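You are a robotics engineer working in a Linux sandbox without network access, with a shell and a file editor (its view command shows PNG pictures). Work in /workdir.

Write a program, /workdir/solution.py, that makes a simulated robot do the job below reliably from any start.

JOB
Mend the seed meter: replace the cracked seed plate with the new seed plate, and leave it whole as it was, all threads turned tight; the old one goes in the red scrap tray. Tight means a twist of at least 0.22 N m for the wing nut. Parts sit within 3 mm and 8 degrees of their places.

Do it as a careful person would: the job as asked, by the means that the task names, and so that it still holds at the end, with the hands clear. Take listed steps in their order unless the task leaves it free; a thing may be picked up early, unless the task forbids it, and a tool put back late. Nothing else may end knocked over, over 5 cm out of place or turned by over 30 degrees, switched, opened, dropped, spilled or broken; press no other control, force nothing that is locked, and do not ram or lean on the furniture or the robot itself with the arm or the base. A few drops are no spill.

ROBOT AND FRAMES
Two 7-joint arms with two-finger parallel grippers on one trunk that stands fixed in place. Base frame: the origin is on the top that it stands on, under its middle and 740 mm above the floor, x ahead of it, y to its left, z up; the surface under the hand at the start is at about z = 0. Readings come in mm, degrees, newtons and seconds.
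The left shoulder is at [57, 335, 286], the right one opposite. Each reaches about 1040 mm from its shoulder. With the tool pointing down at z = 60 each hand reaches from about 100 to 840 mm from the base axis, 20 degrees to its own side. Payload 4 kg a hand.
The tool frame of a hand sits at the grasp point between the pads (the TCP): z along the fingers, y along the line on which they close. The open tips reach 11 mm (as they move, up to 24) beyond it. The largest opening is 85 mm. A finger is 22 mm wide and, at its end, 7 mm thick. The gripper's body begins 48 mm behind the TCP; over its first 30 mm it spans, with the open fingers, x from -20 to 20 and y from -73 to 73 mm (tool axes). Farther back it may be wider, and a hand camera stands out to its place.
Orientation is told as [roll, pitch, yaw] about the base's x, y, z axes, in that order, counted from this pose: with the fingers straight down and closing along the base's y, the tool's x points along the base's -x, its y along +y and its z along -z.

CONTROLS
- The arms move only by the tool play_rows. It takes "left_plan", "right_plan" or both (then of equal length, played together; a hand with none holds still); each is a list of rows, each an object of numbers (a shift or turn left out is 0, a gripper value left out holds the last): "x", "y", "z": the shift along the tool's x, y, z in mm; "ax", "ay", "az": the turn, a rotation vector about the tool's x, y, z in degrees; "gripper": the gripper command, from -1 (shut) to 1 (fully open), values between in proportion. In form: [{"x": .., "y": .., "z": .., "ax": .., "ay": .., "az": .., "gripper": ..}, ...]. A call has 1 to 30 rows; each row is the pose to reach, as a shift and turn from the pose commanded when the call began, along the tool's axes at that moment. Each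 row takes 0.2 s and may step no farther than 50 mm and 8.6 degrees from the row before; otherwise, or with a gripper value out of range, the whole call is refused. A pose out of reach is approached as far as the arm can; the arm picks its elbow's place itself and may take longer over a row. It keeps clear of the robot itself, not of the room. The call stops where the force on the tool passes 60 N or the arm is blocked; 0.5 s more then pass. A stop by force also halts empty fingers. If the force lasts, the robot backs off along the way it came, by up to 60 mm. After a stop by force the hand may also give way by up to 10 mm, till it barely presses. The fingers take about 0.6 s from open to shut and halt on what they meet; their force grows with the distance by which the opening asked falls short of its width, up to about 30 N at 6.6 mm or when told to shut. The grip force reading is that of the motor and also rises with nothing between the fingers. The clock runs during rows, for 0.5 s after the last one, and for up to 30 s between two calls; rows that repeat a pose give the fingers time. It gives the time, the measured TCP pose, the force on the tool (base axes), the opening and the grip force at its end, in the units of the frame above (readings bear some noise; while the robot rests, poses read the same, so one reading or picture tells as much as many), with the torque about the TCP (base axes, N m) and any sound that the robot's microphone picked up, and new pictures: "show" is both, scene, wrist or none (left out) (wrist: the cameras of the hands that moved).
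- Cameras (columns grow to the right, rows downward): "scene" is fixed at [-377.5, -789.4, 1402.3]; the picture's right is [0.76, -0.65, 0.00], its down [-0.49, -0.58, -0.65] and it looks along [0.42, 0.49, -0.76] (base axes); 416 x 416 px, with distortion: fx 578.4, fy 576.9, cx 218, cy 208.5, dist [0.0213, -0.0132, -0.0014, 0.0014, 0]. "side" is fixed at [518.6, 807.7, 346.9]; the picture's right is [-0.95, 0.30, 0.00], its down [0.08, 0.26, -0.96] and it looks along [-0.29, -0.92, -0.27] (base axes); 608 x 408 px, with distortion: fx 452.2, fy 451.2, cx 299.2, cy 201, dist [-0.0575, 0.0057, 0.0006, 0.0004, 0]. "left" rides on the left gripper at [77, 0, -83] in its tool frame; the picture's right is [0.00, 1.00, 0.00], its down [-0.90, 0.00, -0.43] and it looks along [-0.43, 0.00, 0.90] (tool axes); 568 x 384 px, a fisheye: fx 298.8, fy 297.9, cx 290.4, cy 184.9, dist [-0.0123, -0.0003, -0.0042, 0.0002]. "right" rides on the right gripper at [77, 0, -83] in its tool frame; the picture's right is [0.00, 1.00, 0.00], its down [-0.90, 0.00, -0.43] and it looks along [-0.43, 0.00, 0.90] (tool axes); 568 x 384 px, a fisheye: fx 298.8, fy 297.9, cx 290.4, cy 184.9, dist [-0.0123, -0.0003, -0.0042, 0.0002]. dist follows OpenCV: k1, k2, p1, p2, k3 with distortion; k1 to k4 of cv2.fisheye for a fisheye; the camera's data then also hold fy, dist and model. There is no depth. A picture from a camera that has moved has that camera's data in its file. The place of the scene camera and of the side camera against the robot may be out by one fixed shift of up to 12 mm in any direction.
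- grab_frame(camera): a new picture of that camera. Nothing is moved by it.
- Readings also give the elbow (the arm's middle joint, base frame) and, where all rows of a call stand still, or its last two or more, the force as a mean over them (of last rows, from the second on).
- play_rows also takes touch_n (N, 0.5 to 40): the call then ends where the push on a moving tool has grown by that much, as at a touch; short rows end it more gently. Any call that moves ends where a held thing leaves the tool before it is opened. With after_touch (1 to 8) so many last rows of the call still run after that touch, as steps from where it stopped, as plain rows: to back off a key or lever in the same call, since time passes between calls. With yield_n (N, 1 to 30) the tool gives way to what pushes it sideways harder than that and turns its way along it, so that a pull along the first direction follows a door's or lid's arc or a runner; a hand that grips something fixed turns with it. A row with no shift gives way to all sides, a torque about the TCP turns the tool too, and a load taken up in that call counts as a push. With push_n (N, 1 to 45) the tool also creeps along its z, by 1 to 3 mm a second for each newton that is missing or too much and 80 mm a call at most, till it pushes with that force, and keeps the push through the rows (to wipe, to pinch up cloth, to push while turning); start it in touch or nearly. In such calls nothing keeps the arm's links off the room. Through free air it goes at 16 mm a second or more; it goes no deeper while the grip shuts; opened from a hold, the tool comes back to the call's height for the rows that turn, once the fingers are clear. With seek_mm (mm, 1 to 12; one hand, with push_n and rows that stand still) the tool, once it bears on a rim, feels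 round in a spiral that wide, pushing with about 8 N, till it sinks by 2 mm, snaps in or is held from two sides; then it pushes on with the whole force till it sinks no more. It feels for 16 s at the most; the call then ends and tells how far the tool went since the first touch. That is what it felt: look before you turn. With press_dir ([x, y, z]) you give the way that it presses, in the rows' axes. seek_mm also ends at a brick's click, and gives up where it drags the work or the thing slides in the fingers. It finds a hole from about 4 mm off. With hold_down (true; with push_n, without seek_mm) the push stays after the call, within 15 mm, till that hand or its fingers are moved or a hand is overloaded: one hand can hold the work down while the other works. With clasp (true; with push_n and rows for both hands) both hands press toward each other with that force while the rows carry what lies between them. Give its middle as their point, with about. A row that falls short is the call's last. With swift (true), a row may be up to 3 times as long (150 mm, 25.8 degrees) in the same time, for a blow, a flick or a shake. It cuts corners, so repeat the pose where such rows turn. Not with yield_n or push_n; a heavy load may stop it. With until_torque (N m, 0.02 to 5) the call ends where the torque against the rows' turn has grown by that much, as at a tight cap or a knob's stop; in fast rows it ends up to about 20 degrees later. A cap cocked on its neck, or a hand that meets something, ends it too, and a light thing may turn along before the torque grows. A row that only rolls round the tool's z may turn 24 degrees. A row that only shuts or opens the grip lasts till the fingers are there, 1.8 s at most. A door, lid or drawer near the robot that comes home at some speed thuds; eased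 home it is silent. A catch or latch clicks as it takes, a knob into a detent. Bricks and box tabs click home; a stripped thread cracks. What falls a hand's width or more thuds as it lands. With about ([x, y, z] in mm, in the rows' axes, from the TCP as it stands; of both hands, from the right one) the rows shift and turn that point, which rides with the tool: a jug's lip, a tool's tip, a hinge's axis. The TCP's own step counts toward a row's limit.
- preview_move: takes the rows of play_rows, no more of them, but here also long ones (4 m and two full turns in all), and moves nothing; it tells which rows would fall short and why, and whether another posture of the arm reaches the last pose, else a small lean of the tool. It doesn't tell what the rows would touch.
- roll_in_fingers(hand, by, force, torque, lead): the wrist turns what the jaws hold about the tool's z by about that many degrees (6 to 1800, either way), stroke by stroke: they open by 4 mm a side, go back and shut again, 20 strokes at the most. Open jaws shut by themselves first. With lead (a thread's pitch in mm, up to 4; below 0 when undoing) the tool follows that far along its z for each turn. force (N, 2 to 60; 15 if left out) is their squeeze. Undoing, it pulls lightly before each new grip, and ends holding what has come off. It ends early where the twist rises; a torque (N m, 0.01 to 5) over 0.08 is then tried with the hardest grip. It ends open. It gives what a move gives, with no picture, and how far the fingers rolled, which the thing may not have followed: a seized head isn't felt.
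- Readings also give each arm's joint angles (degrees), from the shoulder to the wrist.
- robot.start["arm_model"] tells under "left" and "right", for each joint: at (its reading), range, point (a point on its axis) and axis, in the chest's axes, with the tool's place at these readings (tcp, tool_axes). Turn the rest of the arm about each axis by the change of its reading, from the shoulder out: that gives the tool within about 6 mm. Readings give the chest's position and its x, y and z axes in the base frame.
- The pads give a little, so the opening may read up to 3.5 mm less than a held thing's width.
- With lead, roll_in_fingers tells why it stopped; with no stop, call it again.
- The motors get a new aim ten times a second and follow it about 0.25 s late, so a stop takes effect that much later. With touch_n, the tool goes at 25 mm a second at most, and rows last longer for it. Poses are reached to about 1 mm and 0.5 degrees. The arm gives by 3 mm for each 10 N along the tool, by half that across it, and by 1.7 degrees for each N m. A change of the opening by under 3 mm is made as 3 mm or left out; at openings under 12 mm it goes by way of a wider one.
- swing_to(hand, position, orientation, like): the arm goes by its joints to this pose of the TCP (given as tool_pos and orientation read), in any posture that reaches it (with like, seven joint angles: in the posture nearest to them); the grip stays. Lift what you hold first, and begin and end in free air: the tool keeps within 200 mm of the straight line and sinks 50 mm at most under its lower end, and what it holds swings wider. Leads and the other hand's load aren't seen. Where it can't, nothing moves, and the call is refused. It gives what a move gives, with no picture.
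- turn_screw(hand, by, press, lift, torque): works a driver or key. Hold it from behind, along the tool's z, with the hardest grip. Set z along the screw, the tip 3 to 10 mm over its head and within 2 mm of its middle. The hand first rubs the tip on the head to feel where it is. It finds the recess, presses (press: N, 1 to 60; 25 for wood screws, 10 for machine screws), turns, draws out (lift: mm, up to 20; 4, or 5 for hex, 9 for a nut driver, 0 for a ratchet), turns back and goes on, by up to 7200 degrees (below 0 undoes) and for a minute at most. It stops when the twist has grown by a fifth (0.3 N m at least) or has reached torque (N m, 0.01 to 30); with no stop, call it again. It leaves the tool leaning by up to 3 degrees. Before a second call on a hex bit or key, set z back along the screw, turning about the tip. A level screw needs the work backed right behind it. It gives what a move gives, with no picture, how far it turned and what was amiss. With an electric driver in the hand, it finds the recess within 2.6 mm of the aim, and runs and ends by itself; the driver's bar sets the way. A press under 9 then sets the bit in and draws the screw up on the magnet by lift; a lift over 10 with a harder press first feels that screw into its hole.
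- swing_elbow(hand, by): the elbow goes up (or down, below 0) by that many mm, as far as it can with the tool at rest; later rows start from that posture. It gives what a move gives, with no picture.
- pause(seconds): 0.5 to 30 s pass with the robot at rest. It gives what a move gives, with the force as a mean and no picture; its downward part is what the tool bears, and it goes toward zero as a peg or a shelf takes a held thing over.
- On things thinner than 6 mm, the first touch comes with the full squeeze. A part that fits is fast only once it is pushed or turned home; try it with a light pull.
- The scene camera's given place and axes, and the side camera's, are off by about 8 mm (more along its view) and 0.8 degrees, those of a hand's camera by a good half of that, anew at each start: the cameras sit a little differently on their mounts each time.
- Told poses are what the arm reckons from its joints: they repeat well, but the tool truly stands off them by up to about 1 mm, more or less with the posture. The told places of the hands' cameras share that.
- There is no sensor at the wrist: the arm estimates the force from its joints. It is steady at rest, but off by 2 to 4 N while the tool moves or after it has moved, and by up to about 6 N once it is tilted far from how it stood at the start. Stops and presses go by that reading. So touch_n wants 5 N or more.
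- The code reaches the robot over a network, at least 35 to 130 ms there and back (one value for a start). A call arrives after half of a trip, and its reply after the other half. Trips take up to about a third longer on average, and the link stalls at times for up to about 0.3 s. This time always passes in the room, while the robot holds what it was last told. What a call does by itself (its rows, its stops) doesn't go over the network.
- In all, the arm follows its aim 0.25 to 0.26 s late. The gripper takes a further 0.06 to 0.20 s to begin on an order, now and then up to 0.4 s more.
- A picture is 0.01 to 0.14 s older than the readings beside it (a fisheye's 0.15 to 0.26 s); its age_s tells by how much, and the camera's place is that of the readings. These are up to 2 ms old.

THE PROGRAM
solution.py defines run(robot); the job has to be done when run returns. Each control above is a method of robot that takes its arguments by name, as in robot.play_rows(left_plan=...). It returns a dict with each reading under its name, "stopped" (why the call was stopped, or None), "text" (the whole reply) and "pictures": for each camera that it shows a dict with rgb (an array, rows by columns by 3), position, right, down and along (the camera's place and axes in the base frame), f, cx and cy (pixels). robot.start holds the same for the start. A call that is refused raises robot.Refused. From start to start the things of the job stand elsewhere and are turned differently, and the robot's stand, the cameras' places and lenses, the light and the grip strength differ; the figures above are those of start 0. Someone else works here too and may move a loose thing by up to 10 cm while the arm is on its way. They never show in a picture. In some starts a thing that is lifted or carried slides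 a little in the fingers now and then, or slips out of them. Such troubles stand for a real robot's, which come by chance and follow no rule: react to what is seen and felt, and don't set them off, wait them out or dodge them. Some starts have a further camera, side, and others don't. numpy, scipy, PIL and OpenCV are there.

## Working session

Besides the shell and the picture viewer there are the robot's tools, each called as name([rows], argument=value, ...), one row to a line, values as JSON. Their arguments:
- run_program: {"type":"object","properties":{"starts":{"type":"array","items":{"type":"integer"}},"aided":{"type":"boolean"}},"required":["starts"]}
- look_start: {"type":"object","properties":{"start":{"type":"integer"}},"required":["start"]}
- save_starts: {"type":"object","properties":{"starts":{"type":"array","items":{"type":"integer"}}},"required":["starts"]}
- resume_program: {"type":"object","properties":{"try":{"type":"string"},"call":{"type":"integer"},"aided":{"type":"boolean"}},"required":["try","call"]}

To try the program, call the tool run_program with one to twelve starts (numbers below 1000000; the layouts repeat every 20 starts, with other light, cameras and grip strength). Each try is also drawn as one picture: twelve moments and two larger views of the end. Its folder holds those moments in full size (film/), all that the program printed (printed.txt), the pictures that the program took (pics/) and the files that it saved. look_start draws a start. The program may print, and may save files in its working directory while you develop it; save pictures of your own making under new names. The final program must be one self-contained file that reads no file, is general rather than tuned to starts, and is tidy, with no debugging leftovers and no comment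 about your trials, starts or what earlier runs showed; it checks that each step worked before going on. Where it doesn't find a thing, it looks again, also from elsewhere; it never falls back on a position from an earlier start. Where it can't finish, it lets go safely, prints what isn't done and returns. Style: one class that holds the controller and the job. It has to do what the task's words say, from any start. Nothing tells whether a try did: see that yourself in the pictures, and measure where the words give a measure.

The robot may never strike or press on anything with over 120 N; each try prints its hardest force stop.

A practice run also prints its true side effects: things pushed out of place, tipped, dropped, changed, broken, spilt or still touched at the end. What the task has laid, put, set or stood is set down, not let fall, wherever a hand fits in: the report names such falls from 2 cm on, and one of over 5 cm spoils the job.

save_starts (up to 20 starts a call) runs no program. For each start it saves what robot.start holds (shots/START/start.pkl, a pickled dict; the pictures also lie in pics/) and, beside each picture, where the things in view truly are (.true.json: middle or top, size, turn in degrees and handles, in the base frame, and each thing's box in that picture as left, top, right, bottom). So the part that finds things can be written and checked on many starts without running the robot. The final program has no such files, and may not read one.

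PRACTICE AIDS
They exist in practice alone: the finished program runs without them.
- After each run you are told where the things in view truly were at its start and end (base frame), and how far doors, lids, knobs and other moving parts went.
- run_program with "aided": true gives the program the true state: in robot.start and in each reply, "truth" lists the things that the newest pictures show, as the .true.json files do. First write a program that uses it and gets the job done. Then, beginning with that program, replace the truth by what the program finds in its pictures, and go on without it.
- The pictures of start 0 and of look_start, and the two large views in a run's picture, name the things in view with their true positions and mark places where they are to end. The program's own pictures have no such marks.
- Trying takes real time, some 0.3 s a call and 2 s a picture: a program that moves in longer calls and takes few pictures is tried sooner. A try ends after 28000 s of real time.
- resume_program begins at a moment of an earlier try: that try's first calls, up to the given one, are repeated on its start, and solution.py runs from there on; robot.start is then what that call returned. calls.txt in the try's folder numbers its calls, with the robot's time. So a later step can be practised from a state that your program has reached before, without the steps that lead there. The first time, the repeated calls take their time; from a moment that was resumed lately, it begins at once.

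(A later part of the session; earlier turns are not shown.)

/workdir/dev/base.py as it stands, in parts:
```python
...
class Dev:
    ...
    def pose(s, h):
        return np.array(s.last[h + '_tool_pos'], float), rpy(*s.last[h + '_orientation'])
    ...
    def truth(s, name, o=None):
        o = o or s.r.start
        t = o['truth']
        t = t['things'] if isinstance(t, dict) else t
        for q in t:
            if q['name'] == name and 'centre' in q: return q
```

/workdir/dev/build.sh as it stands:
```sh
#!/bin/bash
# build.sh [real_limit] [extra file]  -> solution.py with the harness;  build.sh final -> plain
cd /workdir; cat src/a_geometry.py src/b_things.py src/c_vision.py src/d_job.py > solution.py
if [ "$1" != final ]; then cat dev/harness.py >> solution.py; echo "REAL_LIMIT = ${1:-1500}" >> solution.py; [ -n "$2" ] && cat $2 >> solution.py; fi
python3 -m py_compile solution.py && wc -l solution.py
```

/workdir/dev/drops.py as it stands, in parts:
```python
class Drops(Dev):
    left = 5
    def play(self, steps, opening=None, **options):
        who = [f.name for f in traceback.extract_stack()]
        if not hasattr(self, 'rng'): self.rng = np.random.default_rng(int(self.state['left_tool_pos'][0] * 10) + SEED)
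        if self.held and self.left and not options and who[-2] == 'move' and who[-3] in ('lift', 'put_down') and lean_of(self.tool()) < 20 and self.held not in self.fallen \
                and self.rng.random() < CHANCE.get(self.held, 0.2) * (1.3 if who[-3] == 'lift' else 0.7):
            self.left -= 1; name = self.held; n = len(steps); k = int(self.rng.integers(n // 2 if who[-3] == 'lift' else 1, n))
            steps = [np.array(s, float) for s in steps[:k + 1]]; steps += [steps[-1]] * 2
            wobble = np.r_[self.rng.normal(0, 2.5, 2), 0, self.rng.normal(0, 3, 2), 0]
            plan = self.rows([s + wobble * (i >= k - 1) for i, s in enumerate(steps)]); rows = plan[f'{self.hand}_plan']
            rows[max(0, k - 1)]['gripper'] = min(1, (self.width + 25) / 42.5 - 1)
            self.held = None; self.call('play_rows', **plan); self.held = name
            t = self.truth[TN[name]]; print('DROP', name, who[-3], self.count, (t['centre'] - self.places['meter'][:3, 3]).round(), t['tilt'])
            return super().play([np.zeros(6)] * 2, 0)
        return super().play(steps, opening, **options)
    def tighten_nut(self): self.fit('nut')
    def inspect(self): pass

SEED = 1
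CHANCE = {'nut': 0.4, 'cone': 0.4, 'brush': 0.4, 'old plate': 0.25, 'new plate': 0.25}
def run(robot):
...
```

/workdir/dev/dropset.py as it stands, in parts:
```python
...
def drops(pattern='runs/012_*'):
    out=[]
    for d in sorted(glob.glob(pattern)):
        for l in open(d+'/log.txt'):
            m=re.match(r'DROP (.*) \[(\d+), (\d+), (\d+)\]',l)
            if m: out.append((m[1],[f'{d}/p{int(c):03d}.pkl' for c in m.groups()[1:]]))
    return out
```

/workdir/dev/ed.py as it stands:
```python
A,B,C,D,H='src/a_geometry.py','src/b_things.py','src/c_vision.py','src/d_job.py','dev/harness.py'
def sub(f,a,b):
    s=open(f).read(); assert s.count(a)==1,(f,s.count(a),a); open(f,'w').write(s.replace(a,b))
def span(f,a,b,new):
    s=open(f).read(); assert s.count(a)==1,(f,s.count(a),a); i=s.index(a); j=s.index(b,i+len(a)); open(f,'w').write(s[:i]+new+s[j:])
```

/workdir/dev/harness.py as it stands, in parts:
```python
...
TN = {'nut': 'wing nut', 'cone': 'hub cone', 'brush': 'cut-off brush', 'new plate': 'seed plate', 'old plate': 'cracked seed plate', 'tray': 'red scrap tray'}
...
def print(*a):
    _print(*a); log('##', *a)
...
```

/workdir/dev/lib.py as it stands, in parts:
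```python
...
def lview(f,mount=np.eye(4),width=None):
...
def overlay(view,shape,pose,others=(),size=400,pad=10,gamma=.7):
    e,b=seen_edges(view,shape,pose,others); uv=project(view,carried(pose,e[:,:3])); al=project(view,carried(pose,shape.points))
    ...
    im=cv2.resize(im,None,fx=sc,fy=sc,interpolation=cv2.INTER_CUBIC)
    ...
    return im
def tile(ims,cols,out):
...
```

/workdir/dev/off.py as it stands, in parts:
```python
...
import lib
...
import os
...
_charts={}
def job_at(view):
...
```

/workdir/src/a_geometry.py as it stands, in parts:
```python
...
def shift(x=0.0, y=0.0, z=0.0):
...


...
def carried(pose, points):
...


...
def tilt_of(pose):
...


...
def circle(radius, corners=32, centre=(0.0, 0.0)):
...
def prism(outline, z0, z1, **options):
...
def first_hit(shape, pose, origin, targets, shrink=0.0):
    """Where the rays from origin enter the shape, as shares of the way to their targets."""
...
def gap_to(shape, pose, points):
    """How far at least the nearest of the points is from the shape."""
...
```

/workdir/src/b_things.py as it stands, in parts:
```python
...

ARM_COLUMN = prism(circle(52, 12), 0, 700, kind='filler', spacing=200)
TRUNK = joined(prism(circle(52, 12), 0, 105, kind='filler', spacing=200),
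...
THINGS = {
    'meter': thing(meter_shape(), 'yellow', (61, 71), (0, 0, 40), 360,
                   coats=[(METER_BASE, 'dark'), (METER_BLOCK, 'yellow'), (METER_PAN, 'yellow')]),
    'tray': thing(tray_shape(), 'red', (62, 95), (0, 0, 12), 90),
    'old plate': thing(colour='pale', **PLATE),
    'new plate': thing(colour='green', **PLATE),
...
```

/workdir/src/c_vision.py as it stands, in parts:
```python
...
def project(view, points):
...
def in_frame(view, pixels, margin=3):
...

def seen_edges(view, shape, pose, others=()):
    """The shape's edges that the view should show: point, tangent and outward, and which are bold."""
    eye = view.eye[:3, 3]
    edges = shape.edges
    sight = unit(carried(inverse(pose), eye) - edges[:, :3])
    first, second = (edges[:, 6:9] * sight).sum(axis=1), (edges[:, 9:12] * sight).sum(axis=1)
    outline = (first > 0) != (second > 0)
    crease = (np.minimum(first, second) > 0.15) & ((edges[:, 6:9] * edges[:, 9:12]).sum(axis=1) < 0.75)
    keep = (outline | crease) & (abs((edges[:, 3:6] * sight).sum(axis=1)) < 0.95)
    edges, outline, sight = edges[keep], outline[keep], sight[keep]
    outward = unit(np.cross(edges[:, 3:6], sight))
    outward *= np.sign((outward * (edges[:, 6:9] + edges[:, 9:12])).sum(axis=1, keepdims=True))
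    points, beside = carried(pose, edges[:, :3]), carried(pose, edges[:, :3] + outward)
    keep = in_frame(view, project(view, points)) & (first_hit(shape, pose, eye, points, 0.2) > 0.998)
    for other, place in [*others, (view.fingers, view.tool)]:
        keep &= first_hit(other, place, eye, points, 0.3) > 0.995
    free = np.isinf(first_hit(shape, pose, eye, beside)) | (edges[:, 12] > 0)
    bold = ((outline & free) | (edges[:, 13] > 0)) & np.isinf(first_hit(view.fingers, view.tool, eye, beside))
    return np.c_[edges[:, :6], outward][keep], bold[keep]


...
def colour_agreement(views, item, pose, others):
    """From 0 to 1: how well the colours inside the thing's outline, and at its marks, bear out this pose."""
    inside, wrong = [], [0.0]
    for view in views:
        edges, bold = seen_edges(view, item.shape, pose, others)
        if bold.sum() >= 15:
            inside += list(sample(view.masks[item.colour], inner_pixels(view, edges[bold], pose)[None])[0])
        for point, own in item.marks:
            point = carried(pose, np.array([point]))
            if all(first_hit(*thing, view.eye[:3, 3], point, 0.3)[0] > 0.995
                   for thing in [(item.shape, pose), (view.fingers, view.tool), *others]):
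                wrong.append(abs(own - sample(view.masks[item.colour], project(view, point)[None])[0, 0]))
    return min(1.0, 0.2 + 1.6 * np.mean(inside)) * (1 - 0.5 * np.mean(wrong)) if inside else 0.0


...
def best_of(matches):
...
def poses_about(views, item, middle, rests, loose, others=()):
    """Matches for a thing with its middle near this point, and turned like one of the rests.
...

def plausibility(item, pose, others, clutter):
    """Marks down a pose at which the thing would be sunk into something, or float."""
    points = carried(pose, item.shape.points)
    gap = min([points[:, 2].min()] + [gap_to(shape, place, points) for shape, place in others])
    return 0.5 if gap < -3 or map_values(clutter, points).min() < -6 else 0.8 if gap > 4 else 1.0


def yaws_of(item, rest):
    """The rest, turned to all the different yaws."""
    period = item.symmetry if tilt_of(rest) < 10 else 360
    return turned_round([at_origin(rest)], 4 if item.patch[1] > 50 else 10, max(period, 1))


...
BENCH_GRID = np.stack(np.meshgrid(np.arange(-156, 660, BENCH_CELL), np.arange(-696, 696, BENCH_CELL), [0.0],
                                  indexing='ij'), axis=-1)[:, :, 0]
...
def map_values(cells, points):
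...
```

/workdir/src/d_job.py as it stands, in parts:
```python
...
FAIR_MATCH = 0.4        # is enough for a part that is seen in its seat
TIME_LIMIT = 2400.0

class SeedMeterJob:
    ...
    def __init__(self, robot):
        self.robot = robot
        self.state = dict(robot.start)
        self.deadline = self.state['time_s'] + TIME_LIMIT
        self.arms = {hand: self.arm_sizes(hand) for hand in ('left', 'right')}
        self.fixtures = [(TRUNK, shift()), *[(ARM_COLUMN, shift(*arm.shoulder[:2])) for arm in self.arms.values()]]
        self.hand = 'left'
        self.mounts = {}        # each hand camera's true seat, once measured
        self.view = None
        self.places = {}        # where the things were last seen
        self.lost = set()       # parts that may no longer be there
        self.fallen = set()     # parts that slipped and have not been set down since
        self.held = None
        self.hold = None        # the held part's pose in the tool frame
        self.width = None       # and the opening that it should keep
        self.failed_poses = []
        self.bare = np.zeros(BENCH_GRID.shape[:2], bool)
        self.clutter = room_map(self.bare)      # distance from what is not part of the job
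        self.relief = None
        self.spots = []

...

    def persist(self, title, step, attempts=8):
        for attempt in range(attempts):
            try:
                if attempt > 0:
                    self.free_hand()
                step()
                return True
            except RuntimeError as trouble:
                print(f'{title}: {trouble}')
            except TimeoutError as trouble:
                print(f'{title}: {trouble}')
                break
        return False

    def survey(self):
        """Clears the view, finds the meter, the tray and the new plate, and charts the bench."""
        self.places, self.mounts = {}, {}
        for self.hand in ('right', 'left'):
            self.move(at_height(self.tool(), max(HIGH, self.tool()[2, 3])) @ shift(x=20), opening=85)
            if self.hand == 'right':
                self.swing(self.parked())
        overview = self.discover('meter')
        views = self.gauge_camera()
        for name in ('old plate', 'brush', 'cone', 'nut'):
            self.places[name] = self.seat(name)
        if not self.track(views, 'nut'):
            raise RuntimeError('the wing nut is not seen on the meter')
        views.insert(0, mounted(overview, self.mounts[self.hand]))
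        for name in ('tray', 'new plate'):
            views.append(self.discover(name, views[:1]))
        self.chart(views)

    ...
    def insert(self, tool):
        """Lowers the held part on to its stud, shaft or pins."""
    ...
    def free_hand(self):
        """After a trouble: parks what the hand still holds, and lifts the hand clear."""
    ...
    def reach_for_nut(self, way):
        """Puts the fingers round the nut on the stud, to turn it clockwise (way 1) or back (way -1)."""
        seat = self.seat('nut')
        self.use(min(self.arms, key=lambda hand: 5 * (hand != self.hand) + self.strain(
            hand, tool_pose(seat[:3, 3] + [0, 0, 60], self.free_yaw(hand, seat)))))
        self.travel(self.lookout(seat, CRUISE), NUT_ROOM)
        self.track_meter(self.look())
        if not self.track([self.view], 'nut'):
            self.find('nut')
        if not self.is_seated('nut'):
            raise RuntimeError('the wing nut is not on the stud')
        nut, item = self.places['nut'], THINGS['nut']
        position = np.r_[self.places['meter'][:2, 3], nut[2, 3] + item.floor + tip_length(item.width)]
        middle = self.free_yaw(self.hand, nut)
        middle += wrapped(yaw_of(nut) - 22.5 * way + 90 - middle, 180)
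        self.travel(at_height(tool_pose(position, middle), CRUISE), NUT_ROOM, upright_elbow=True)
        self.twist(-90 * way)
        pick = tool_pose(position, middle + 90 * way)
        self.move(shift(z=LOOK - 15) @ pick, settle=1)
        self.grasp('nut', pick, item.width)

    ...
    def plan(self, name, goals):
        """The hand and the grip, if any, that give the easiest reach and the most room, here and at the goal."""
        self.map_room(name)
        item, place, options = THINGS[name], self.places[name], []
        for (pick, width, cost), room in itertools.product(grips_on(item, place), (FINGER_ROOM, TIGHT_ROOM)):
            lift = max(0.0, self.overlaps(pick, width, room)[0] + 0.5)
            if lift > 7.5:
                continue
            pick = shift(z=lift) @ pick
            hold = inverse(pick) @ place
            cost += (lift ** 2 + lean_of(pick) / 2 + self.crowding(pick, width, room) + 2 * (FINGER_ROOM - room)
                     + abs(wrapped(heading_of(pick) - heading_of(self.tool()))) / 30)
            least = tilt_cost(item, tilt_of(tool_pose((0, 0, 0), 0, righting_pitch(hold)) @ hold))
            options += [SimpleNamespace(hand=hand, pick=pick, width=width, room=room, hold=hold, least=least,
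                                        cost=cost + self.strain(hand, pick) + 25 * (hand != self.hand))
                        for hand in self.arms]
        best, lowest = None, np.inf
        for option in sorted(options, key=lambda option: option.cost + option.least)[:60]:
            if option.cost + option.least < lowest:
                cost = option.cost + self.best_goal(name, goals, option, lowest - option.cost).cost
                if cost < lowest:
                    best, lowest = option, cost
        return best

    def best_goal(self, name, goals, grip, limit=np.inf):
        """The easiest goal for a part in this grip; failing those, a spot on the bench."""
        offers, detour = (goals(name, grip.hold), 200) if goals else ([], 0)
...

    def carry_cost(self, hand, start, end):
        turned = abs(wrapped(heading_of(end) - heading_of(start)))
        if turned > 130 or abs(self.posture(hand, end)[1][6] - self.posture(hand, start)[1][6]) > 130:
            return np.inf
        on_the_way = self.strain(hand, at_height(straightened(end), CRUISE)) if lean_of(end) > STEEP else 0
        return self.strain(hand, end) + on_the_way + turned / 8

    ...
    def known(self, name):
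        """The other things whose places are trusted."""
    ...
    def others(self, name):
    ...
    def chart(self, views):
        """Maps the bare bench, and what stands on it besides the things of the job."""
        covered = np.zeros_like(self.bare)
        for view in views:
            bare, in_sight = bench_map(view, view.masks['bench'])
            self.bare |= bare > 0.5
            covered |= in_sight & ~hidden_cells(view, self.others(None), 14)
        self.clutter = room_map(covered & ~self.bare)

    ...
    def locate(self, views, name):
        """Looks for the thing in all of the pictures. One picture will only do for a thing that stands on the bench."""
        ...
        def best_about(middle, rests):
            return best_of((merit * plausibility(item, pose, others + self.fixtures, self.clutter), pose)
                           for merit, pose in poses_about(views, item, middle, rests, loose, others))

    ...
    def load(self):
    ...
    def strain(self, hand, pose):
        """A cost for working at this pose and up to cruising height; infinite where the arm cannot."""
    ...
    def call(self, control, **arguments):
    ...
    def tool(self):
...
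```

View /workdir/v/charts.png

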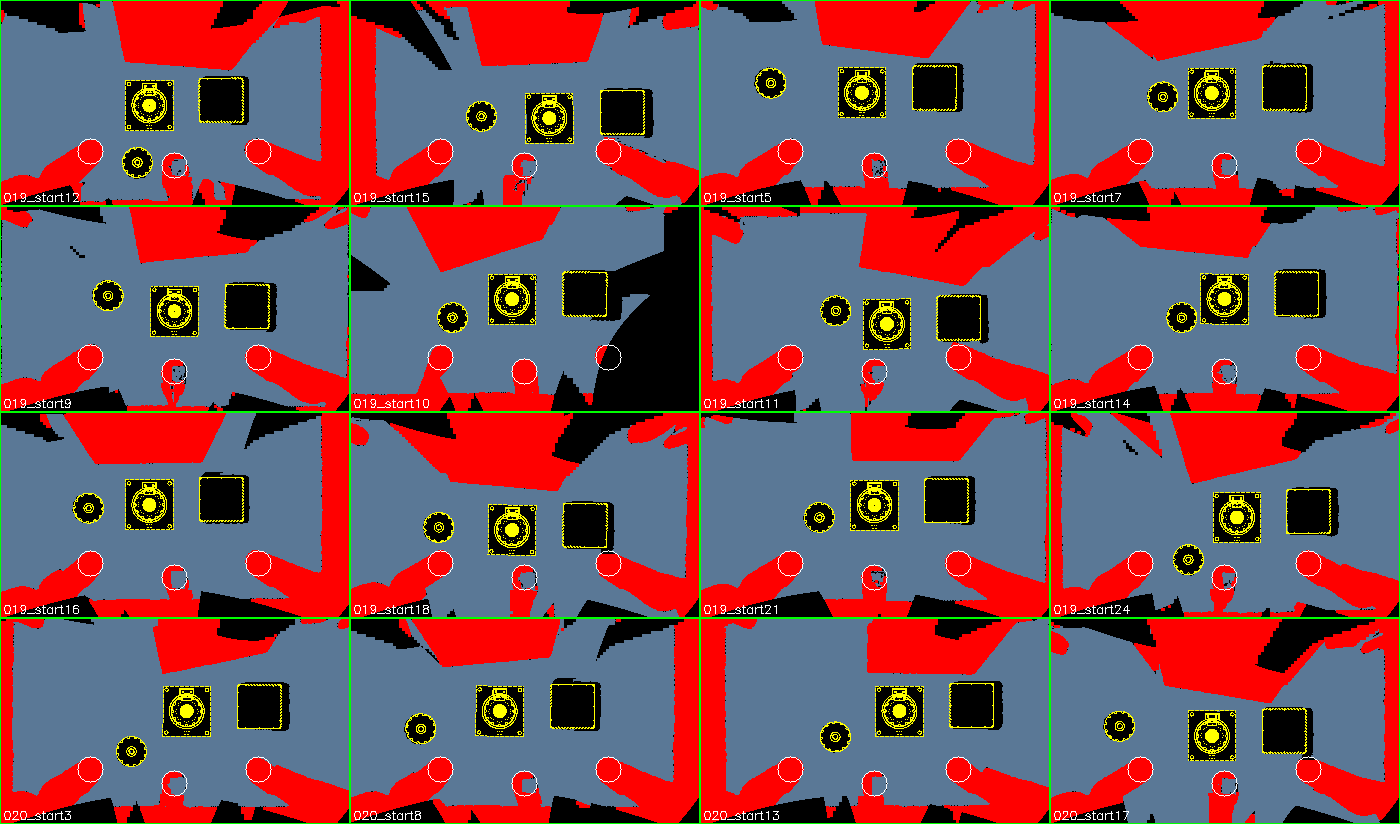

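```bash
cd /workdir && python3 - <<'EOF'
import sys; sys.path.insert(0,'dev')
from ed import *
sub(D,'''        """Maps the bare bench, and what stands on it besides the things of the job."""
        covered = np.zeros_like(self.bare)
''','''        """Maps the bare bench and what stands on it besides the job. Far from that, what is unseen counts as covered."""
        covered = np.all([np.linalg.norm(BENCH_GRID - pose[:3, 3], axis=2) > 220 for pose in self.places.values()], 0)
''')
sub(D,'''                    best, lowest = option, cost
        return best
''','''                    best, lowest = option, cost
        if best and tilt_of(place) > 60:
            best.pick = shift(z=-2) @ best.pick     # the tips have to brush the bench to catch a low edge
        return best
''')
EOF
grep -E "plan nut|note nut|goal nut|^##|grasp>grip|MOVED nut" runs/019_start16/log.txt | sed -e 's/  */ /g' -e 's/J \[[^]]*\]//' -e 's/F \[[^]]*\]//' -e 's/array//' | cut -c1-200 | awk '/DROP nut put_down 272/{p=1} p' | head -60
```

```text
## DROP nut put_down 272 [-75. -75. 17.] 90
## put on and tighten the wing nut: the nut slipped out of the fingers
 note nut 0.80 [210.9 35.9 18.2] yaw 3.6 tilt 90.5 ('err', ([0.2, 0.7, 1.1]), 22.0, 90)
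 plan nut right pick [216.9 28.1 36.2] 23 pitch 8 w 19 cost 67 cpu 0.6
 note nut 0.75 [209.9 35.8 18.4] yaw 3.4 tilt 90.3 ('err', ([-1. , 0.6, 1.4]), 22.0, 90)
299 538.1 bring>carry>grasp>grip r [216. 28.1 37. ] [ 0. 7.8 22.5] w 19.2  Tz -0.12  
 goal nut set_down [120.9 155.2 28.5] 30 pitch 0 tilt 91 cost 373
 note nut 0.89 [117.8 165.9 8.2] yaw 9.9 tilt 89.5 ('err', ([ 0.1, 0.3, -0.8]), 29.0, 90)
 plan nut right pick [128.8 145.9 23.1] 119 pitch 0 w 44 cost 82 cpu 1.0
 note nut 0.82 [117.9 166.1 8.6] yaw 10.4 tilt 89.8 ('err', ([ 0.2, 0.5, -0.4]), 29.0, 90)
322 586.4 bring>carry>grasp>grip r [128.6 145.9 24. ] [ 0.1 -0.2 118.5] w 0.0  Tz -0.14  MOVED nut [123.0, 156.0, 9.0]->[113.0, 211.0, 8.0] yaw 6.0 tilt 129
## put on and tighten the wing nut: the fingers missed the nut
 note nut 0.90 [113.8 203.4 13.6] yaw -173.6 tilt 128.8 ('err', ([-0.1, 0.9, -1.3]), 6.0, 129)
 plan nut right pick [112.8 212.8 25.7] -84 pitch 32 w 44 cost 112 cpu 0.5
 note nut 0.80 [113.4 202.7 14.3] yaw -173.6 tilt 128.6 ('err', ([-0.5, 0.3, -0.6]), 6.0, 129)
340 625.1 bring>carry>grasp>grip r [112.5 211.8 25.4] [ -0.1 32.2 -83.8] w 43.9  Tz -0.06  
## put on and tighten the wing nut: the nut slipped out of the fingers
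343 628.1 free_hand>grip r [112.6 212.1 110. ] [ -0.2 32. -83.8] w 13.9  Tz -0.12  MOVED nut [113.0, 211.0, 9.0]->[105.0, 252.0, 9.0] yaw 9.0 tilt 90
 note nut 0.82 [102.2 264.2 7.9] yaw -9.0 tilt 89.7 ('err', ([-1. , 1.4, -1. ]), 9.0, 90)
 note nut 0.78 [102.8 263.8 10.2] yaw -8.5 tilt 90.9 ('err', ([-0.5, 1. , 1. ]), 9.0, 90)
 plan nut right pick [106.6 239.7 25.1] 99 pitch -40 w 44 cost 116 cpu 0.5
 note nut 0.88 [102.7 262.9 9.3] yaw -8.9 tilt 90.8 ('err', ([-0.5, 0.1, 0.1]), 9.0, 90)
367 692.6 bring>carry>grasp>grip r [106.9 238.8 25.2] [ 0.3 -39.8 99.2] w 0.0  Tz -0.18  MOVED nut [105.0, 252.0, 9.0]->[103.0, 278.0, 9.0] yaw -25.0 tilt 90
## put on and tighten the wing nut: the fingers missed the nut
 note nut 0.45 [107.3 288.8 10.1] yaw -40.5 tilt 92.4 ('err', ([-0.6, 0.9, 0.6]), -25.0, 90)
 note nut 0.68 [299. 88.5 95.8] yaw 19.1 tilt 139.3 ('err', ([ 199.2, -195.9, 78.5]), -25.0, 90)
 note nut 0.43 [219. 119.6 43. ] yaw 69.7 tilt 97.7 ('err', ([ 126.5, -161.3, 32.5]), -25.0, 90)
 note nut 0.39 [343. 152. 41.4] yaw -35.5 tilt 87.0 ('err', ([ 232.4, -133.8, 32.9]), -25.0, 90)
 note nut 0.42 [263. 56.9 54.7] yaw -42.6 tilt 132.8 ('err', ([ 155. , -227.4, 38.2]), -25.0, 90)
 note nut 0.34 [-151.9 -447.2 60.3] yaw -58.3 tilt 153.6 ('err', ([-252.6, -729.5, 41.4]), -25.0, 90)
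 note nut none
 note nut 0.60 [227. 127.6 28.1] yaw -114.4 tilt 131.8 ('err', ([ 116.8, -146.6, 11.8]), -25.0, 90)
 note nut 0.40 [107. 289.1 9.2] yaw -42.2 tilt 90.1 ('err', ([-0.6, 1.1, 0.2]), -25.0, 90)
 note nut 0.24 [-134.5 -392.8 25.7] yaw 86.8 tilt 4.5 ('err', ([-236.7, -671. , 27.6]), -25.0, 90)
 note nut 0.13 [ -97.5 -390.9 -12.5] yaw -54.8 tilt 83.1 ('err', ([-211.4, -669.3, -20.1]), -25.0, 90)
## put on and tighten the wing nut: the nut is nowhere to be seen
 note nut 0.41 [106.9 288.8 8.7] yaw -41.9 tilt 89.4 ('err', ([-0.7, 0.8, -0.2]), -25.0, 90)
 note nut 0.70 [288.8 94.1 105.3] yaw 38.3 tilt 133.6 ('err', ([ 190.7, -190.2, 88.7]), -25.0, 90)
 note nut 0.68 [109.4 287.4 13.3] yaw -43.3 tilt 99.3 ('err', ([ 1.4, -0.2, 2.6]), -25.0, 90)
 plan nut right pick [115.7 273.5 27.7] 152 pitch -24 w 19 cost 86 cpu 0.3
 note nut 0.59 [110.7 287.6 13.1] yaw -45.6 tilt 98.8 ('err', ([2.2, 0.2, 2.4]), -25.0, 90)
513 1233.4 bring>carry>grasp>grip r [117.4 274.2 27.6] [ -0.3 -24.1 152.6] w 16.8  Tz -0.18  MOVED nut [103.0, 278.0, 9.0]->[99.0, 278.0, 9.0] yaw 4.0 tilt 95
 goal nut set_down [124.2 93.3 28.2] 150 pitch 0 tilt 99 cost 421
520 1244.0 carry>put_down>release>grip r [124.6 93.5 34.5] [ 0.1 -0.1 149.8] w 38.4  Tz 0.07  MOVED nut [114.0, 93.0, 11.0]->[111.0, 94.0, 9.0] yaw -1.0 tilt 90
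 note nut 0.79 [110.4 105.1 8.8] yaw 18.8 tilt 90.6 ('err', ([-0.6, 0.1, -0.3]), -1.0, 90)
 plan nut left pick [110.4 85. 24.5] 90 pitch -8 w 44 cost 110 cpu 0.9
 note nut 0.90 [111.4 105.1 9. ] yaw 18.2 tilt 90.5 ('err', ([ 0.3, 0.1, -0.1]), -1.0, 90)
539 1313.1 bring>carry>grasp>grip l [111.4 84.3 25.3] [-0.1 -8. 89.9] w 0.0  Tz 0.06  MOVED nut [111.0, 94.0, 9.0]->[131.0, 120.0, 9.0] yaw 82.0 tilt 90
## put on and tighten the wing nut: the fingers missed the nut
 note nut 0.87 [120.4 122.3 8.7] yaw 63.4 tilt 89.7 ('err', ([ 0.3, 0.9, -0.2]), 82.0, 90)
 plan nut left pick [128.5 111.4 27.4] 83 pitch -32 w 19 cost 56 cpu 1.5
 note nut 0.91 [120.4 121.9 9.2] yaw 64.0 tilt 89.5 ('err', ([0.3, 0.4, 0.3]), 82.0, 90)
554 1340.7 bring>carry>grasp>grip l [129.5 111.3 29.2] [ -0.5 -32.3 82.9] w 13.2  Tz 0.15  MOVED nut [131.0, 120.0, 9.0]->[135.0, 115.0, 9.0] yaw 81.0 tilt 90
## put on and tighten the wing nut: the fingers missed the nut
 note nut 0.81 [124.2 118.7 10.2] yaw 60.0 tilt 93.0 ('err', ([0. , 0.9, 0.7]), 81.0, 90)
 plan nut right pick [141.7 115.8 23.1] 172 pitch 0 w 44 cost 74 cpu 2.6
 note nut 0.82 [124.3 118.3 10.3] yaw 61.3 tilt 92.6 ('err', ([0.2, 0.7, 0.8]), 81.0, 90)
573 1412.3 bring>carry>grasp>grip r [142.5 115.1 22.6] [ 0.3 -0.1 171.5] w 43.2  Tz -0.04  
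575 1414.6 bring>carry>lift>move r [145.6 117.3 109.8] [ 4.8 1.9 171.7] w 68.4  Tz -0.04  MOVED nut [135.0, 116.0, 9.0]->[159.0, 102.0, 8.0] yaw 73.0 tilt 129
## DROP nut lift 575 [-131. 2. 8.] 129
```

```bash
cd /workdir && grep -n -B9 "note nut 0.68 \[299\|note nut 0.70 \[288\|note nut 0.60 \[227" runs/019_start16/log.txt | grep -E "LOOK|note" | cut -c1-120; cat dev/f3.py dev/frun.sh dev/dropset.py
```

```text
512-381 LOOK <genexpr>>wide_views>look>look
516-385 LOOK search>look_round>look>look
518-387 LOOK search>look_round>look>look
520-389 LOOK search>look_round>look>look
521:   note nut 0.68 [299.   88.5  95.8] yaw 19.1 tilt 139.3 ('err', array([ 199.2, -195.9,   78.5]), -25.0, 90)
576-   note old plate 0.82 [ 311.3 -187.7    3.7] yaw -0.2 tilt 0.2 ('err', array([-0.7,  1.3, -0.3]), -90.0, 0)
577-   note nut none
580-442 LOOK search>look_round>look>look
582-444 LOOK search>look_round>look>look
584-446 LOOK search>look_round>look>look
585:   note nut 0.60 [227.  127.6  28.1] yaw -114.4 tilt 131.8 ('err', array([ 116.8, -146.6,   11.8]), -25.0, 90)
630-486 LOOK <genexpr>>wide_views>look>look
634-490 LOOK search>look_round>look>look
636-492 LOOK search>look_round>look>look
638-494 LOOK search>look_round>look>look
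639:   note nut 0.70 [288.8  94.1 105.3] yaw 38.3 tilt 133.6 ('err', array([ 190.7, -190.2,   88.7]), -25.0, 90)
# best false match
import sys; sys.path.insert(0,'dev')
from off import *
k,n=int(sys.argv[1]),int(sys.argv[2]); by={}
for name,fs in drops(): by.setdefault(os.path.dirname(fs[0]),[]).append((name,fs))
for folder in sorted(by)[k::n]:
    found={}
    for name,fs in by[folder]:
        c=f'v/cache_{folder[-2:].strip("t")}_{fs[0][-7:-4]}.pk'; found[name]=pickle.load(open(c,'rb'))
        if 'plate' in name: continue
        vs=[lview(f) for f in fs]; j=job_at(vs[0])
        for o,p in found.items():
            if o!=name and o in j.lost and p is not None: j.places[o]=p; j.lost.discard(o)
        item=THINGS[name]; true=carried(found[name],item.middle); others=j.others(name); best=(0,None)
        for middle in j.sightings(vs,name,True)+[carried(j.seat(name),item.middle)]:
            if math.dist(middle,true)<25: continue
            for m,p in poses_about(vs,item,middle,yaws_of(item,shift())+item.tipped,True,others):
                if math.dist(carried(p,item.middle),true)>15: best=best_of([best,(m*plausibility(item,p,others+j.fixtures),p)])
        if best[0]>0.3: print(fs[0][14:-4],name,f'{best[0]:.2f}',(carried(best[1],item.middle)-j.places['meter'][:3,3]).round(),round(tilt_of(best[1])),'seated' if j.is_seated(name,best[1]) else '',flush=True)
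export OMP_NUM_THREADS=1 OPENBLAS_NUM_THREADS=1; (timeout 570 python3 dev/f1.py 0 2 "$@" > v/f0.txt 2>&1 &  timeout 570 python3 dev/f1.py 1 2 "$@" > v/f1.txt 2>&1; wait); cat v/f0.txt v/f1.txt | sed 's/np.float64//g; s/012_start//' > v/f.txt
grep -v '^    ' v/f.txt | cut -c1-150; grep '^    ' v/f.txt | sed 's/ plate/plate/' | awk '{m[$2]=m[$2]" "$4} END {for (k in m) print k, m[k]}'
import re, glob
TN = {'nut': 'wing nut', 'cone': 'hub cone', 'brush': 'cut-off brush', 'new plate': 'seed plate', 'old plate': 'cracked seed plate', 'tray': 'red scrap tray'}
MID = {'nut': (0, 0, 11), 'cone': (0, 0, 10), 'brush': (-12.5, 0, 7), 'tray': (0, 0, 12.5)}
def drops(pattern='runs/012_*'):
    out=[]
    for d in sorted(glob.glob(pattern)):
        for l in open(d+'/log.txt'):
            m=re.match(r'DROP (.*) \[(\d+), (\d+), (\d+)\]',l)
            if m: out.append((m[1],[f'{d}/p{int(c):03d}.pkl' for c in m.groups()[1:]]))
    return out
```

```bash
cd /workdir && cat > dev/f4.py <<'EOF'
# f4.py name try c1 c2 c3 ... : locate and overlay
import sys; sys.path.insert(0,'dev')
from off import *
name,t=sys.argv[1:3]; cs=list(map(int,sys.argv[3:])); ims=[]
for k in range(0,len(cs),3):
    vs=[lview(f'runs/{t}/p{c:03d}.pkl') for c in cs[k:k+3]]; j=job_at(vs[0]); j.lost.add(name); got=[]
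    j.note=lambda n,m: got.append(m)
    j.locate(vs,name); m,p=got[0]; print(cs[k],m,p[:3,3]-j.places['meter'][:3,3],tilt_of(p),'tool',vs[0].tool[:3,3])
    pts=carried(p,THINGS[name].shape.points); print('  gaps',{o:round(gap_to(THINGS[o].shape,q,pts),1) for o,q in j.known(name).items()},'bold',[int(seen_edges(v,THINGS[name].shape,p,j.others(name))[1].sum()) for v in vs])
    ims+=[overlay(v,THINGS[name].shape,p,j.others(name),size=300,pad=14) for v in vs]
tile(ims,6,'v/f4.png')
EOF
OMP_NUM_THREADS=1 python3 dev/f4.py nut 019_start16 385 387 389 442 444 446 490 492 494 374 376 378; grep -E "^3(6[89]|7[0-9]) " runs/019_start16/log.txt | cut -c1-130
```

```text
385 0.6792452830188679 [  9.24 -11.95  95.84] 139.2550357009329 tool [197.1 192.6 209.8]
  gaps {'meter': np.float64(3.9), 'old plate': np.float64(194.3), 'brush': np.float64(17.4), 'cone': np.float64(7.0), 'tray': np.float64(167.0), 'new plate': np.float64(19.4)} bold [38, 0, 69]
442 0.6 [-62.68  27.19  28.13] 131.8116908341877 tool [365.4  82.2 210.2]
  gaps {'meter': np.float64(-0.6), 'old plate': np.float64(255.6), 'brush': np.float64(97.5), 'cone': np.float64(36.8), 'tray': np.float64(215.1), 'new plate': np.float64(8.4)} bold [0, 14, 50]
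490 0.6956521739130435 [ -0.88  -6.34 105.26] 133.56048545293817 tool [197.2 191.4 209. ]
  gaps {'meter': np.float64(1.7), 'old plate': np.float64(198.6), 'brush': np.float64(29.5), 'cone': np.float64(13.3), 'tray': np.float64(171.4), 'new plate': np.float64(31.2)} bold [36, 0, 53]
368 693.9 free_hand>grip r [107.  238.6  25.5] [  0.3 -39.8  99.2] w 13.9 F [ 0.8 -2.1  0.6] Tz -0.08 J [  55   54  -33  118  -14 
369 695.4 free_hand>rise>move r [106.1 238.5 169.9] [  0.3 -40.   99.1] w 13.9 F [ 0.5 -1.   0.1] Tz -0.15 J [  57   31  -29  115 
370 703.1 search>look_round>travel>swing r [196.2 181.3 210.3] [   0.2   -0.1 -104.8] w 13.9 F [ 0.1 -0.3  0. ] Tz -0.11 J [74 34 
371 704.2 search>look_round>travel>move r [196.2 182.3 209.3] [  -0.2    0.3 -104.8] w 84.8 F [-0.4  0.3 -0.1] Tz -0.03 J [73 34 -
372 706.7 find>search>look_round>twist r [196.3 182.8 209.2] [ 0.1 -0.1 10. ] w 84.8 F [ 1.6 -1.   0.8] Tz 0.0 J [ 42  60 -83  76 
373 LOOK search>look_round>look>look
374 710.8 find>search>look_round>twist r [195.8 182.1 209.2] [  0.   0. 140.] w 84.8 F [ 0.1 -0.3  0. ] Tz -0.18 J [108  47  67  7
375 LOOK search>look_round>look>look
376 713.3 find>search>look_round>twist r [196.3 181.9 210.4] [  -0.3    0.4 -104.9] w 84.8 F [ 0.  -0.5 -0.2] Tz -0.03 J [ 63  36 
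377 LOOK search>look_round>look>look
378 738.8 <genexpr>>wide_views>travel>move r [149.9   8.8 390.2] [   0.1   -0.1 -104.9] w 84.8 F [ 0.7 -1.   0.7] Tz -0.03 J [ 53 
379 746.6 <genexpr>>wide_views>travel>swing r [314.5 -76.  450.4] [-0.1 20.   0.1] w 84.8 F [-0.2 -0.5 -0.5] Tz -0.18 J [ 29  19  Traceback (most recent call last):
  File "/workdir/dev/f4.py", line 6, in <module>
    vs=[lview(f'runs/{t}/p{c:03d}.pkl') for c in cs[k:k+3]]; j=job_at(vs[0]); j.lost.add(name); got=[]
        ~~~~~^^^^^^^^^^^^^^^^^^^^^^^^^^
  File "/workdir/dev/lib.py", line 9, in lview
    d=pickle.load(open(f,'rb')); st=d['state']; pic=d['pic']
                  ~~~~^^^^^^^^
FileNotFoundError: [Errno 2] No such file or directory: 'runs/019_start16/p374.pkl'
```

```bash
cd /workdir && OMP_NUM_THREADS=1 python3 dev/f4.py nut 019_start16 385 387 389 442 444 446 490 492 494 373 375 377 | tail -2
```

```text
373 0.6480938416422287 [-181.62  186.06   16.6 ] 117.66436303776014 tool [196.3 182.8 209.2]
  gaps {'meter': np.float64(70.6), 'old plate': np.float64(429.8), 'brush': np.float64(208.8), 'cone': np.float64(210.4), 'tray': np.float64(365.4), 'new plate': np.float64(176.3)} bold [108, 117, 119]
```

View /workdir/v/f4.png

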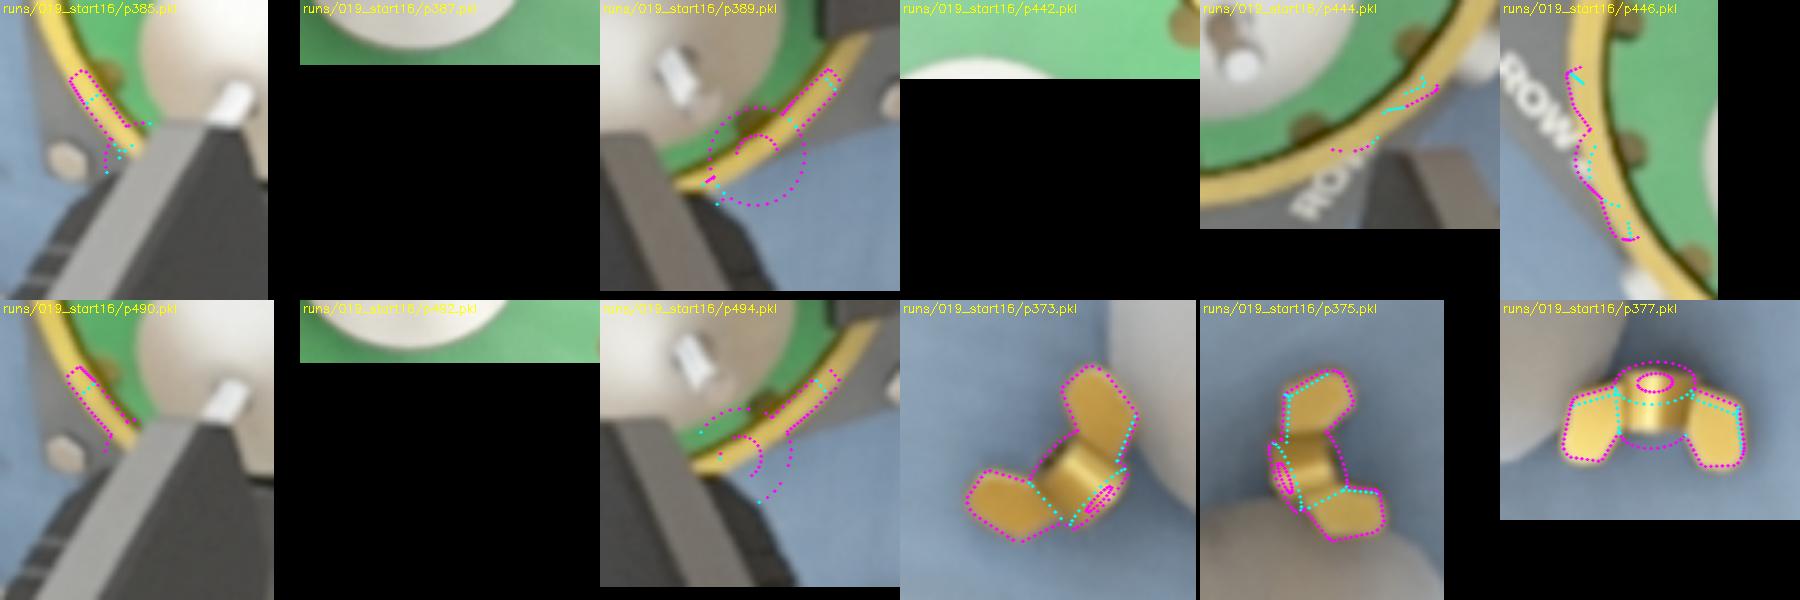

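```bash
cd /workdir && cat > /tmp/t.py <<'EOF'
import sys; sys.path.insert(0,'dev')
from off import *
vs=[lview(f'runs/019_start16/p{c:03d}.pkl') for c in (373,375,377)]; j=job_at(vs[0]); item=THINGS['nut']
m,p=best_of(poses_about(vs,item,np.array([103,278,9.]),item.tipped,True,j.others('nut'))); pts=carried(p,item.shape.points)
print(m,p[:3,3],[round(gap_to(s,q,pts),1) for s,q in j.fixtures],map_values(j.clutter,pts).min(),np.linalg.norm(pts[:,:2]-j.arms['left'].shoulder[:2],axis=1).min(), j.arms['left'].shoulder)
d=np.linalg.norm(BENCH_GRID[...,:2]-j.arms['left'].shoulder[:2],axis=2); print('nearest bare',np.sort(d[j.bare])[:20:3])
# exposure of true matches in the drop set
by={}
for name,fs in drops(): by.setdefault(os.path.dirname(fs[0]),[]).append((name,fs))
R={}
for folder in sorted(by):
    for name,fs in by[folder]:
        p=pickle.load(open(f'v/cache_{folder[-2:].strip("t")}_{fs[0][-7:-4]}.pk','rb'))
        if p is None: continue
        vs=[lview(f) for f in fs]; j=job_at(vs[0]); it=THINGS[name]
        R.setdefault(name,[]).append(sum(seen_edges(v,it.shape,p,j.others(name))[1].sum() for v in vs)/3/len(it.shape.edges))
for k,v in R.items(): print(k,len(THINGS[k].shape.edges),np.sort(v))
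EOF
OMP_NUM_THREADS=1 python3 /tmp/t.py
```

```text
0.8875379939209727 [106.9  288.91   8.88] [np.float64(226.5), np.float64(-3.8), np.float64(535.5)] 5.6 47.211300978754004 [ 60.  330.2 285.8]
nearest bare [43.87 44.43 45.11 45.55 46.2  46.37 46.73]
nut 528 [0.19 0.19 0.19 0.19 0.19 0.2  0.2  0.2  0.2  0.2  0.2  0.2  0.2  0.21 0.21 0.21 0.22 0.22]
cone 768 [0.09 0.09 0.09 0.09 0.09 0.09 0.09 0.09 0.09 0.09 0.09 0.09 0.1  0.1  0.1  0.1  0.1  0.1 ]
brush 388 [0.2  0.24 0.29 0.29 0.31 0.31 0.32 0.32 0.32 0.32 0.32 0.32 0.32 0.33 0.34]
old plate 808 [0.18 0.19 0.19 0.2  0.2  0.2  0.2  0.2 ]
new plate 808 [0.18 0.19 0.19 0.19 0.2  0.2  0.2  0.2  0.2 ]
```

```bash
cd /workdir && python3 - <<'EOF'
import sys; sys.path.insert(0,'dev')
from ed import *
sub(B,"ARM_COLUMN = prism(circle(52, 12)","ARM_COLUMN = prism(circle(46, 12)")
sub(C,'''def seen_edges(view, shape, pose, others=()):''','''def unhidden(view, points, things):
    """Which of the points the view shows, with the fingers and these (shape, pose) in the way."""
    shown = in_frame(view, project(view, points))
    for shape, pose in [*things, (view.fingers, view.tool)]:
        shown &= first_hit(shape, pose, view.eye[:3, 3], points, 0.3) > 0.995
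    return shown


def seen_edges(view, shape, pose, others=()):''')
sub(C,'''    keep = in_frame(view, project(view, points)) & (first_hit(shape, pose, eye, points, 0.2) > 0.998)
    for other, place in [*others, (view.fingers, view.tool)]:
        keep &= first_hit(other, place, eye, points, 0.3) > 0.995
''','''    keep = unhidden(view, points, others) & (first_hit(shape, pose, eye, points, 0.2) > 0.998)
''')
sub(C,'''            if all(first_hit(*thing, view.eye[:3, 3], point, 0.3)[0] > 0.995
                   for thing in [(item.shape, pose), (view.fingers, view.tool), *others]):
''','''            if unhidden(view, point, [(item.shape, pose), *others])[0]:
''')
span(C,"def plausibility(","def yaws_of",'''def plausibility(views, item, pose, others, clutter):
    """Marks down a pose at which the thing would be mostly hidden, sunk into something, or afloat."""
    points = carried(pose, item.shape.points)
    shown = np.mean([unhidden(view, points, others) for view in views])
    gap = min([points[:, 2].min()] + [gap_to(shape, place, points) for shape, place in others])
    sunk = gap < -3 or map_values(clutter, points).min() < -6
    return min(1.0, shown / 0.55) * (0.5 if sunk else 0.8 if gap > 4 else 1.0)


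''')
sub(D,"plausibility(item, pose, others + self.fixtures, self.clutter)","plausibility(views, item, pose, others + self.fixtures, self.clutter)")
EOF
OMP_NUM_THREADS=1 python3 dev/f4.py nut 019_start16 385 387 389 442 444 446 490 492 494 373 375 377 | grep -v gaps; cat dev/f1.py | head -30
```

```text
385 0.7907692307692308 [-184.02  188.91    7.97] 88.85177517882985 tool [197.1 192.6 209.8]
442 0.3774193548387097 [ 53.47 -48.18  47.17] 90.01037442373867 tool [365.4  82.2 210.2]
490 0.8810975609756098 [-182.83  188.25    9.24] 88.51473075560594 tool [197.2 191.4 209. ]
373 0.8962264150943396 [-182.48  188.33   10.07] 92.4277001106655 tool [196.3 182.8 209.2]
# finder on the drop set:  f1.py part k n [names]
import sys; sys.path.insert(0,'dev')
from off import *
k,n=int(sys.argv[1]),int(sys.argv[2]); names=sys.argv[3:]
by={}
for name,fs in drops(): by.setdefault(os.path.dirname(fs[0]),[]).append((name,fs))
for folder in sorted(by)[k::n]:
    found={}
    for name,fs in by[folder]:
        vs=[lview(f) for f in fs]; j=job_at(vs[0]); t0=time.time()
        T={}; [T.update(v.truth) for v in vs]
        # parts that fell earlier: use what the finder made of them, if they are still there
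        for o,p in found.items():
            if o!=name and o in j.lost and p is not None: j.places[o]=p; j.lost.discard(o)
        if names and name not in names:
            c=f'v/cache_{folder[-2:].strip("t")}_{fs[0][-7:-4]}.pk'
            if os.path.exists(c): found[name]=pickle.load(open(c,'rb'))
            continue
        last={}
        note=j.note
        def spy(nm,m): last[nm]=m; return note(nm,m)
        j.note=spy; j.look_round=lambda p: vs
        ok=j.search(name,None); m,p=last[name]; found[name]=p if ok else None
        pickle.dump(found[name],open(f'v/cache_{folder[-2:].strip("t")}_{fs[0][-7:-4]}.pk','wb'))
        t=T.get(TN[name])
        if t is None or p is None: print(fs[0][5:-4],name,'no truth' if t is None else 'none',ok,m); continue
        err=carried(p,np.array(MID.get(name,(0,0,11.))))-t['centre']; bad=np.linalg.norm(err)>3 or abs(tilt_of(p)-t['tilt'])>8 or not ok
        print('BAD' if bad else '   ',fs[0][5:-4],name,f"m {m:.2f} err {err.round(1)} tilt {tilt_of(p):.0f}/{t['tilt']} z {t['centre'][2]} d {math.dist(t['centre'][:2],vs[0].tool[:2,3]):.0f} {time.time()-t0:.0f}s",[(o,round(mm[0],2)) for o,mm in last.items() if o!=name],flush=True)
```

```bash
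cd /workdir && python3 - <<'EOF'
import sys; sys.path.insert(0,'dev')
from ed import *
sub(D,"""        self.failed_poses = []
""","""        self.failed_poses = []
        self.setbacks = []      # the hand at work in each failed attempt at the present step
""")
span(D,"    def persist(self","    def survey(self",'''    def persist(self, title, step, attempts=12):
        self.setbacks = []
        while len(self.setbacks) < attempts:
            try:
                if self.setbacks:
                    self.free_hand()
                step()
                return True
            except RuntimeError as trouble:
                print(f'{title}: {trouble}')
                self.setbacks.append(self.hand)
            except TimeoutError as trouble:
                print(f'{title}: {trouble}')
                break
        return False

''')
sub(D,"""key=lambda hand: 5 * (hand != self.hand) + self.strain(""","""key=lambda hand: self.hand_cost(hand) / 5 + self.strain(""")
sub(D,"+ 25 * (hand != self.hand))","+ self.hand_cost(hand))")
sub(D,'''    def carry_cost(self, hand, start, end):''','''    def hand_cost(self, hand):
        return 25 * (hand != self.hand) + 10 * self.setbacks.count(hand)

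    def carry_cost(self, hand, start, end):''')
sub(H,"def persist(self, title, step, attempts=8):","def persist(self, title, step, attempts=12):")
sub(D,"TIME_LIMIT = 2400.0","TIME_LIMIT = 3000.0")
s=open('dev/drops.py').read()
s=s.replace("self.held = None; self.call('play_rows', **plan); self.held = name","self.held = None\n            try: self.call('play_rows', **plan)\n            except RuntimeError: self.held = name; self.left += 1; return super().play(orig, opening, **options)\n            self.held = name").replace("            self.left -= 1; name","            orig = steps; self.left -= 1; name").replace("and self.held not in self.fallen \\","and self.held not in self.fallen and self.done.count(self.held) < 2 and self.done[-1:] != [self.held] \\").replace("    left = 5","    left = 5; done = []").replace("            t = self.truth[TN[name]]; print","            self.done = self.done + [name]; t = self.truth[TN[name]]; print").replace("SEED = 1","SEED = 3").replace("'nut': 0.4","'nut': 0.6").replace("(1.3 if who[-3] == 'lift' else 0.7)","(0.6 if who[-3] == 'lift' else 1.2)")
open('dev/drops.py','w').write(s)
EOF
dev/build.sh 2700 dev/drops.py; (dev/frun.sh > v/frun.out 2>&1 &)
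```

```text
1696 solution.py
```

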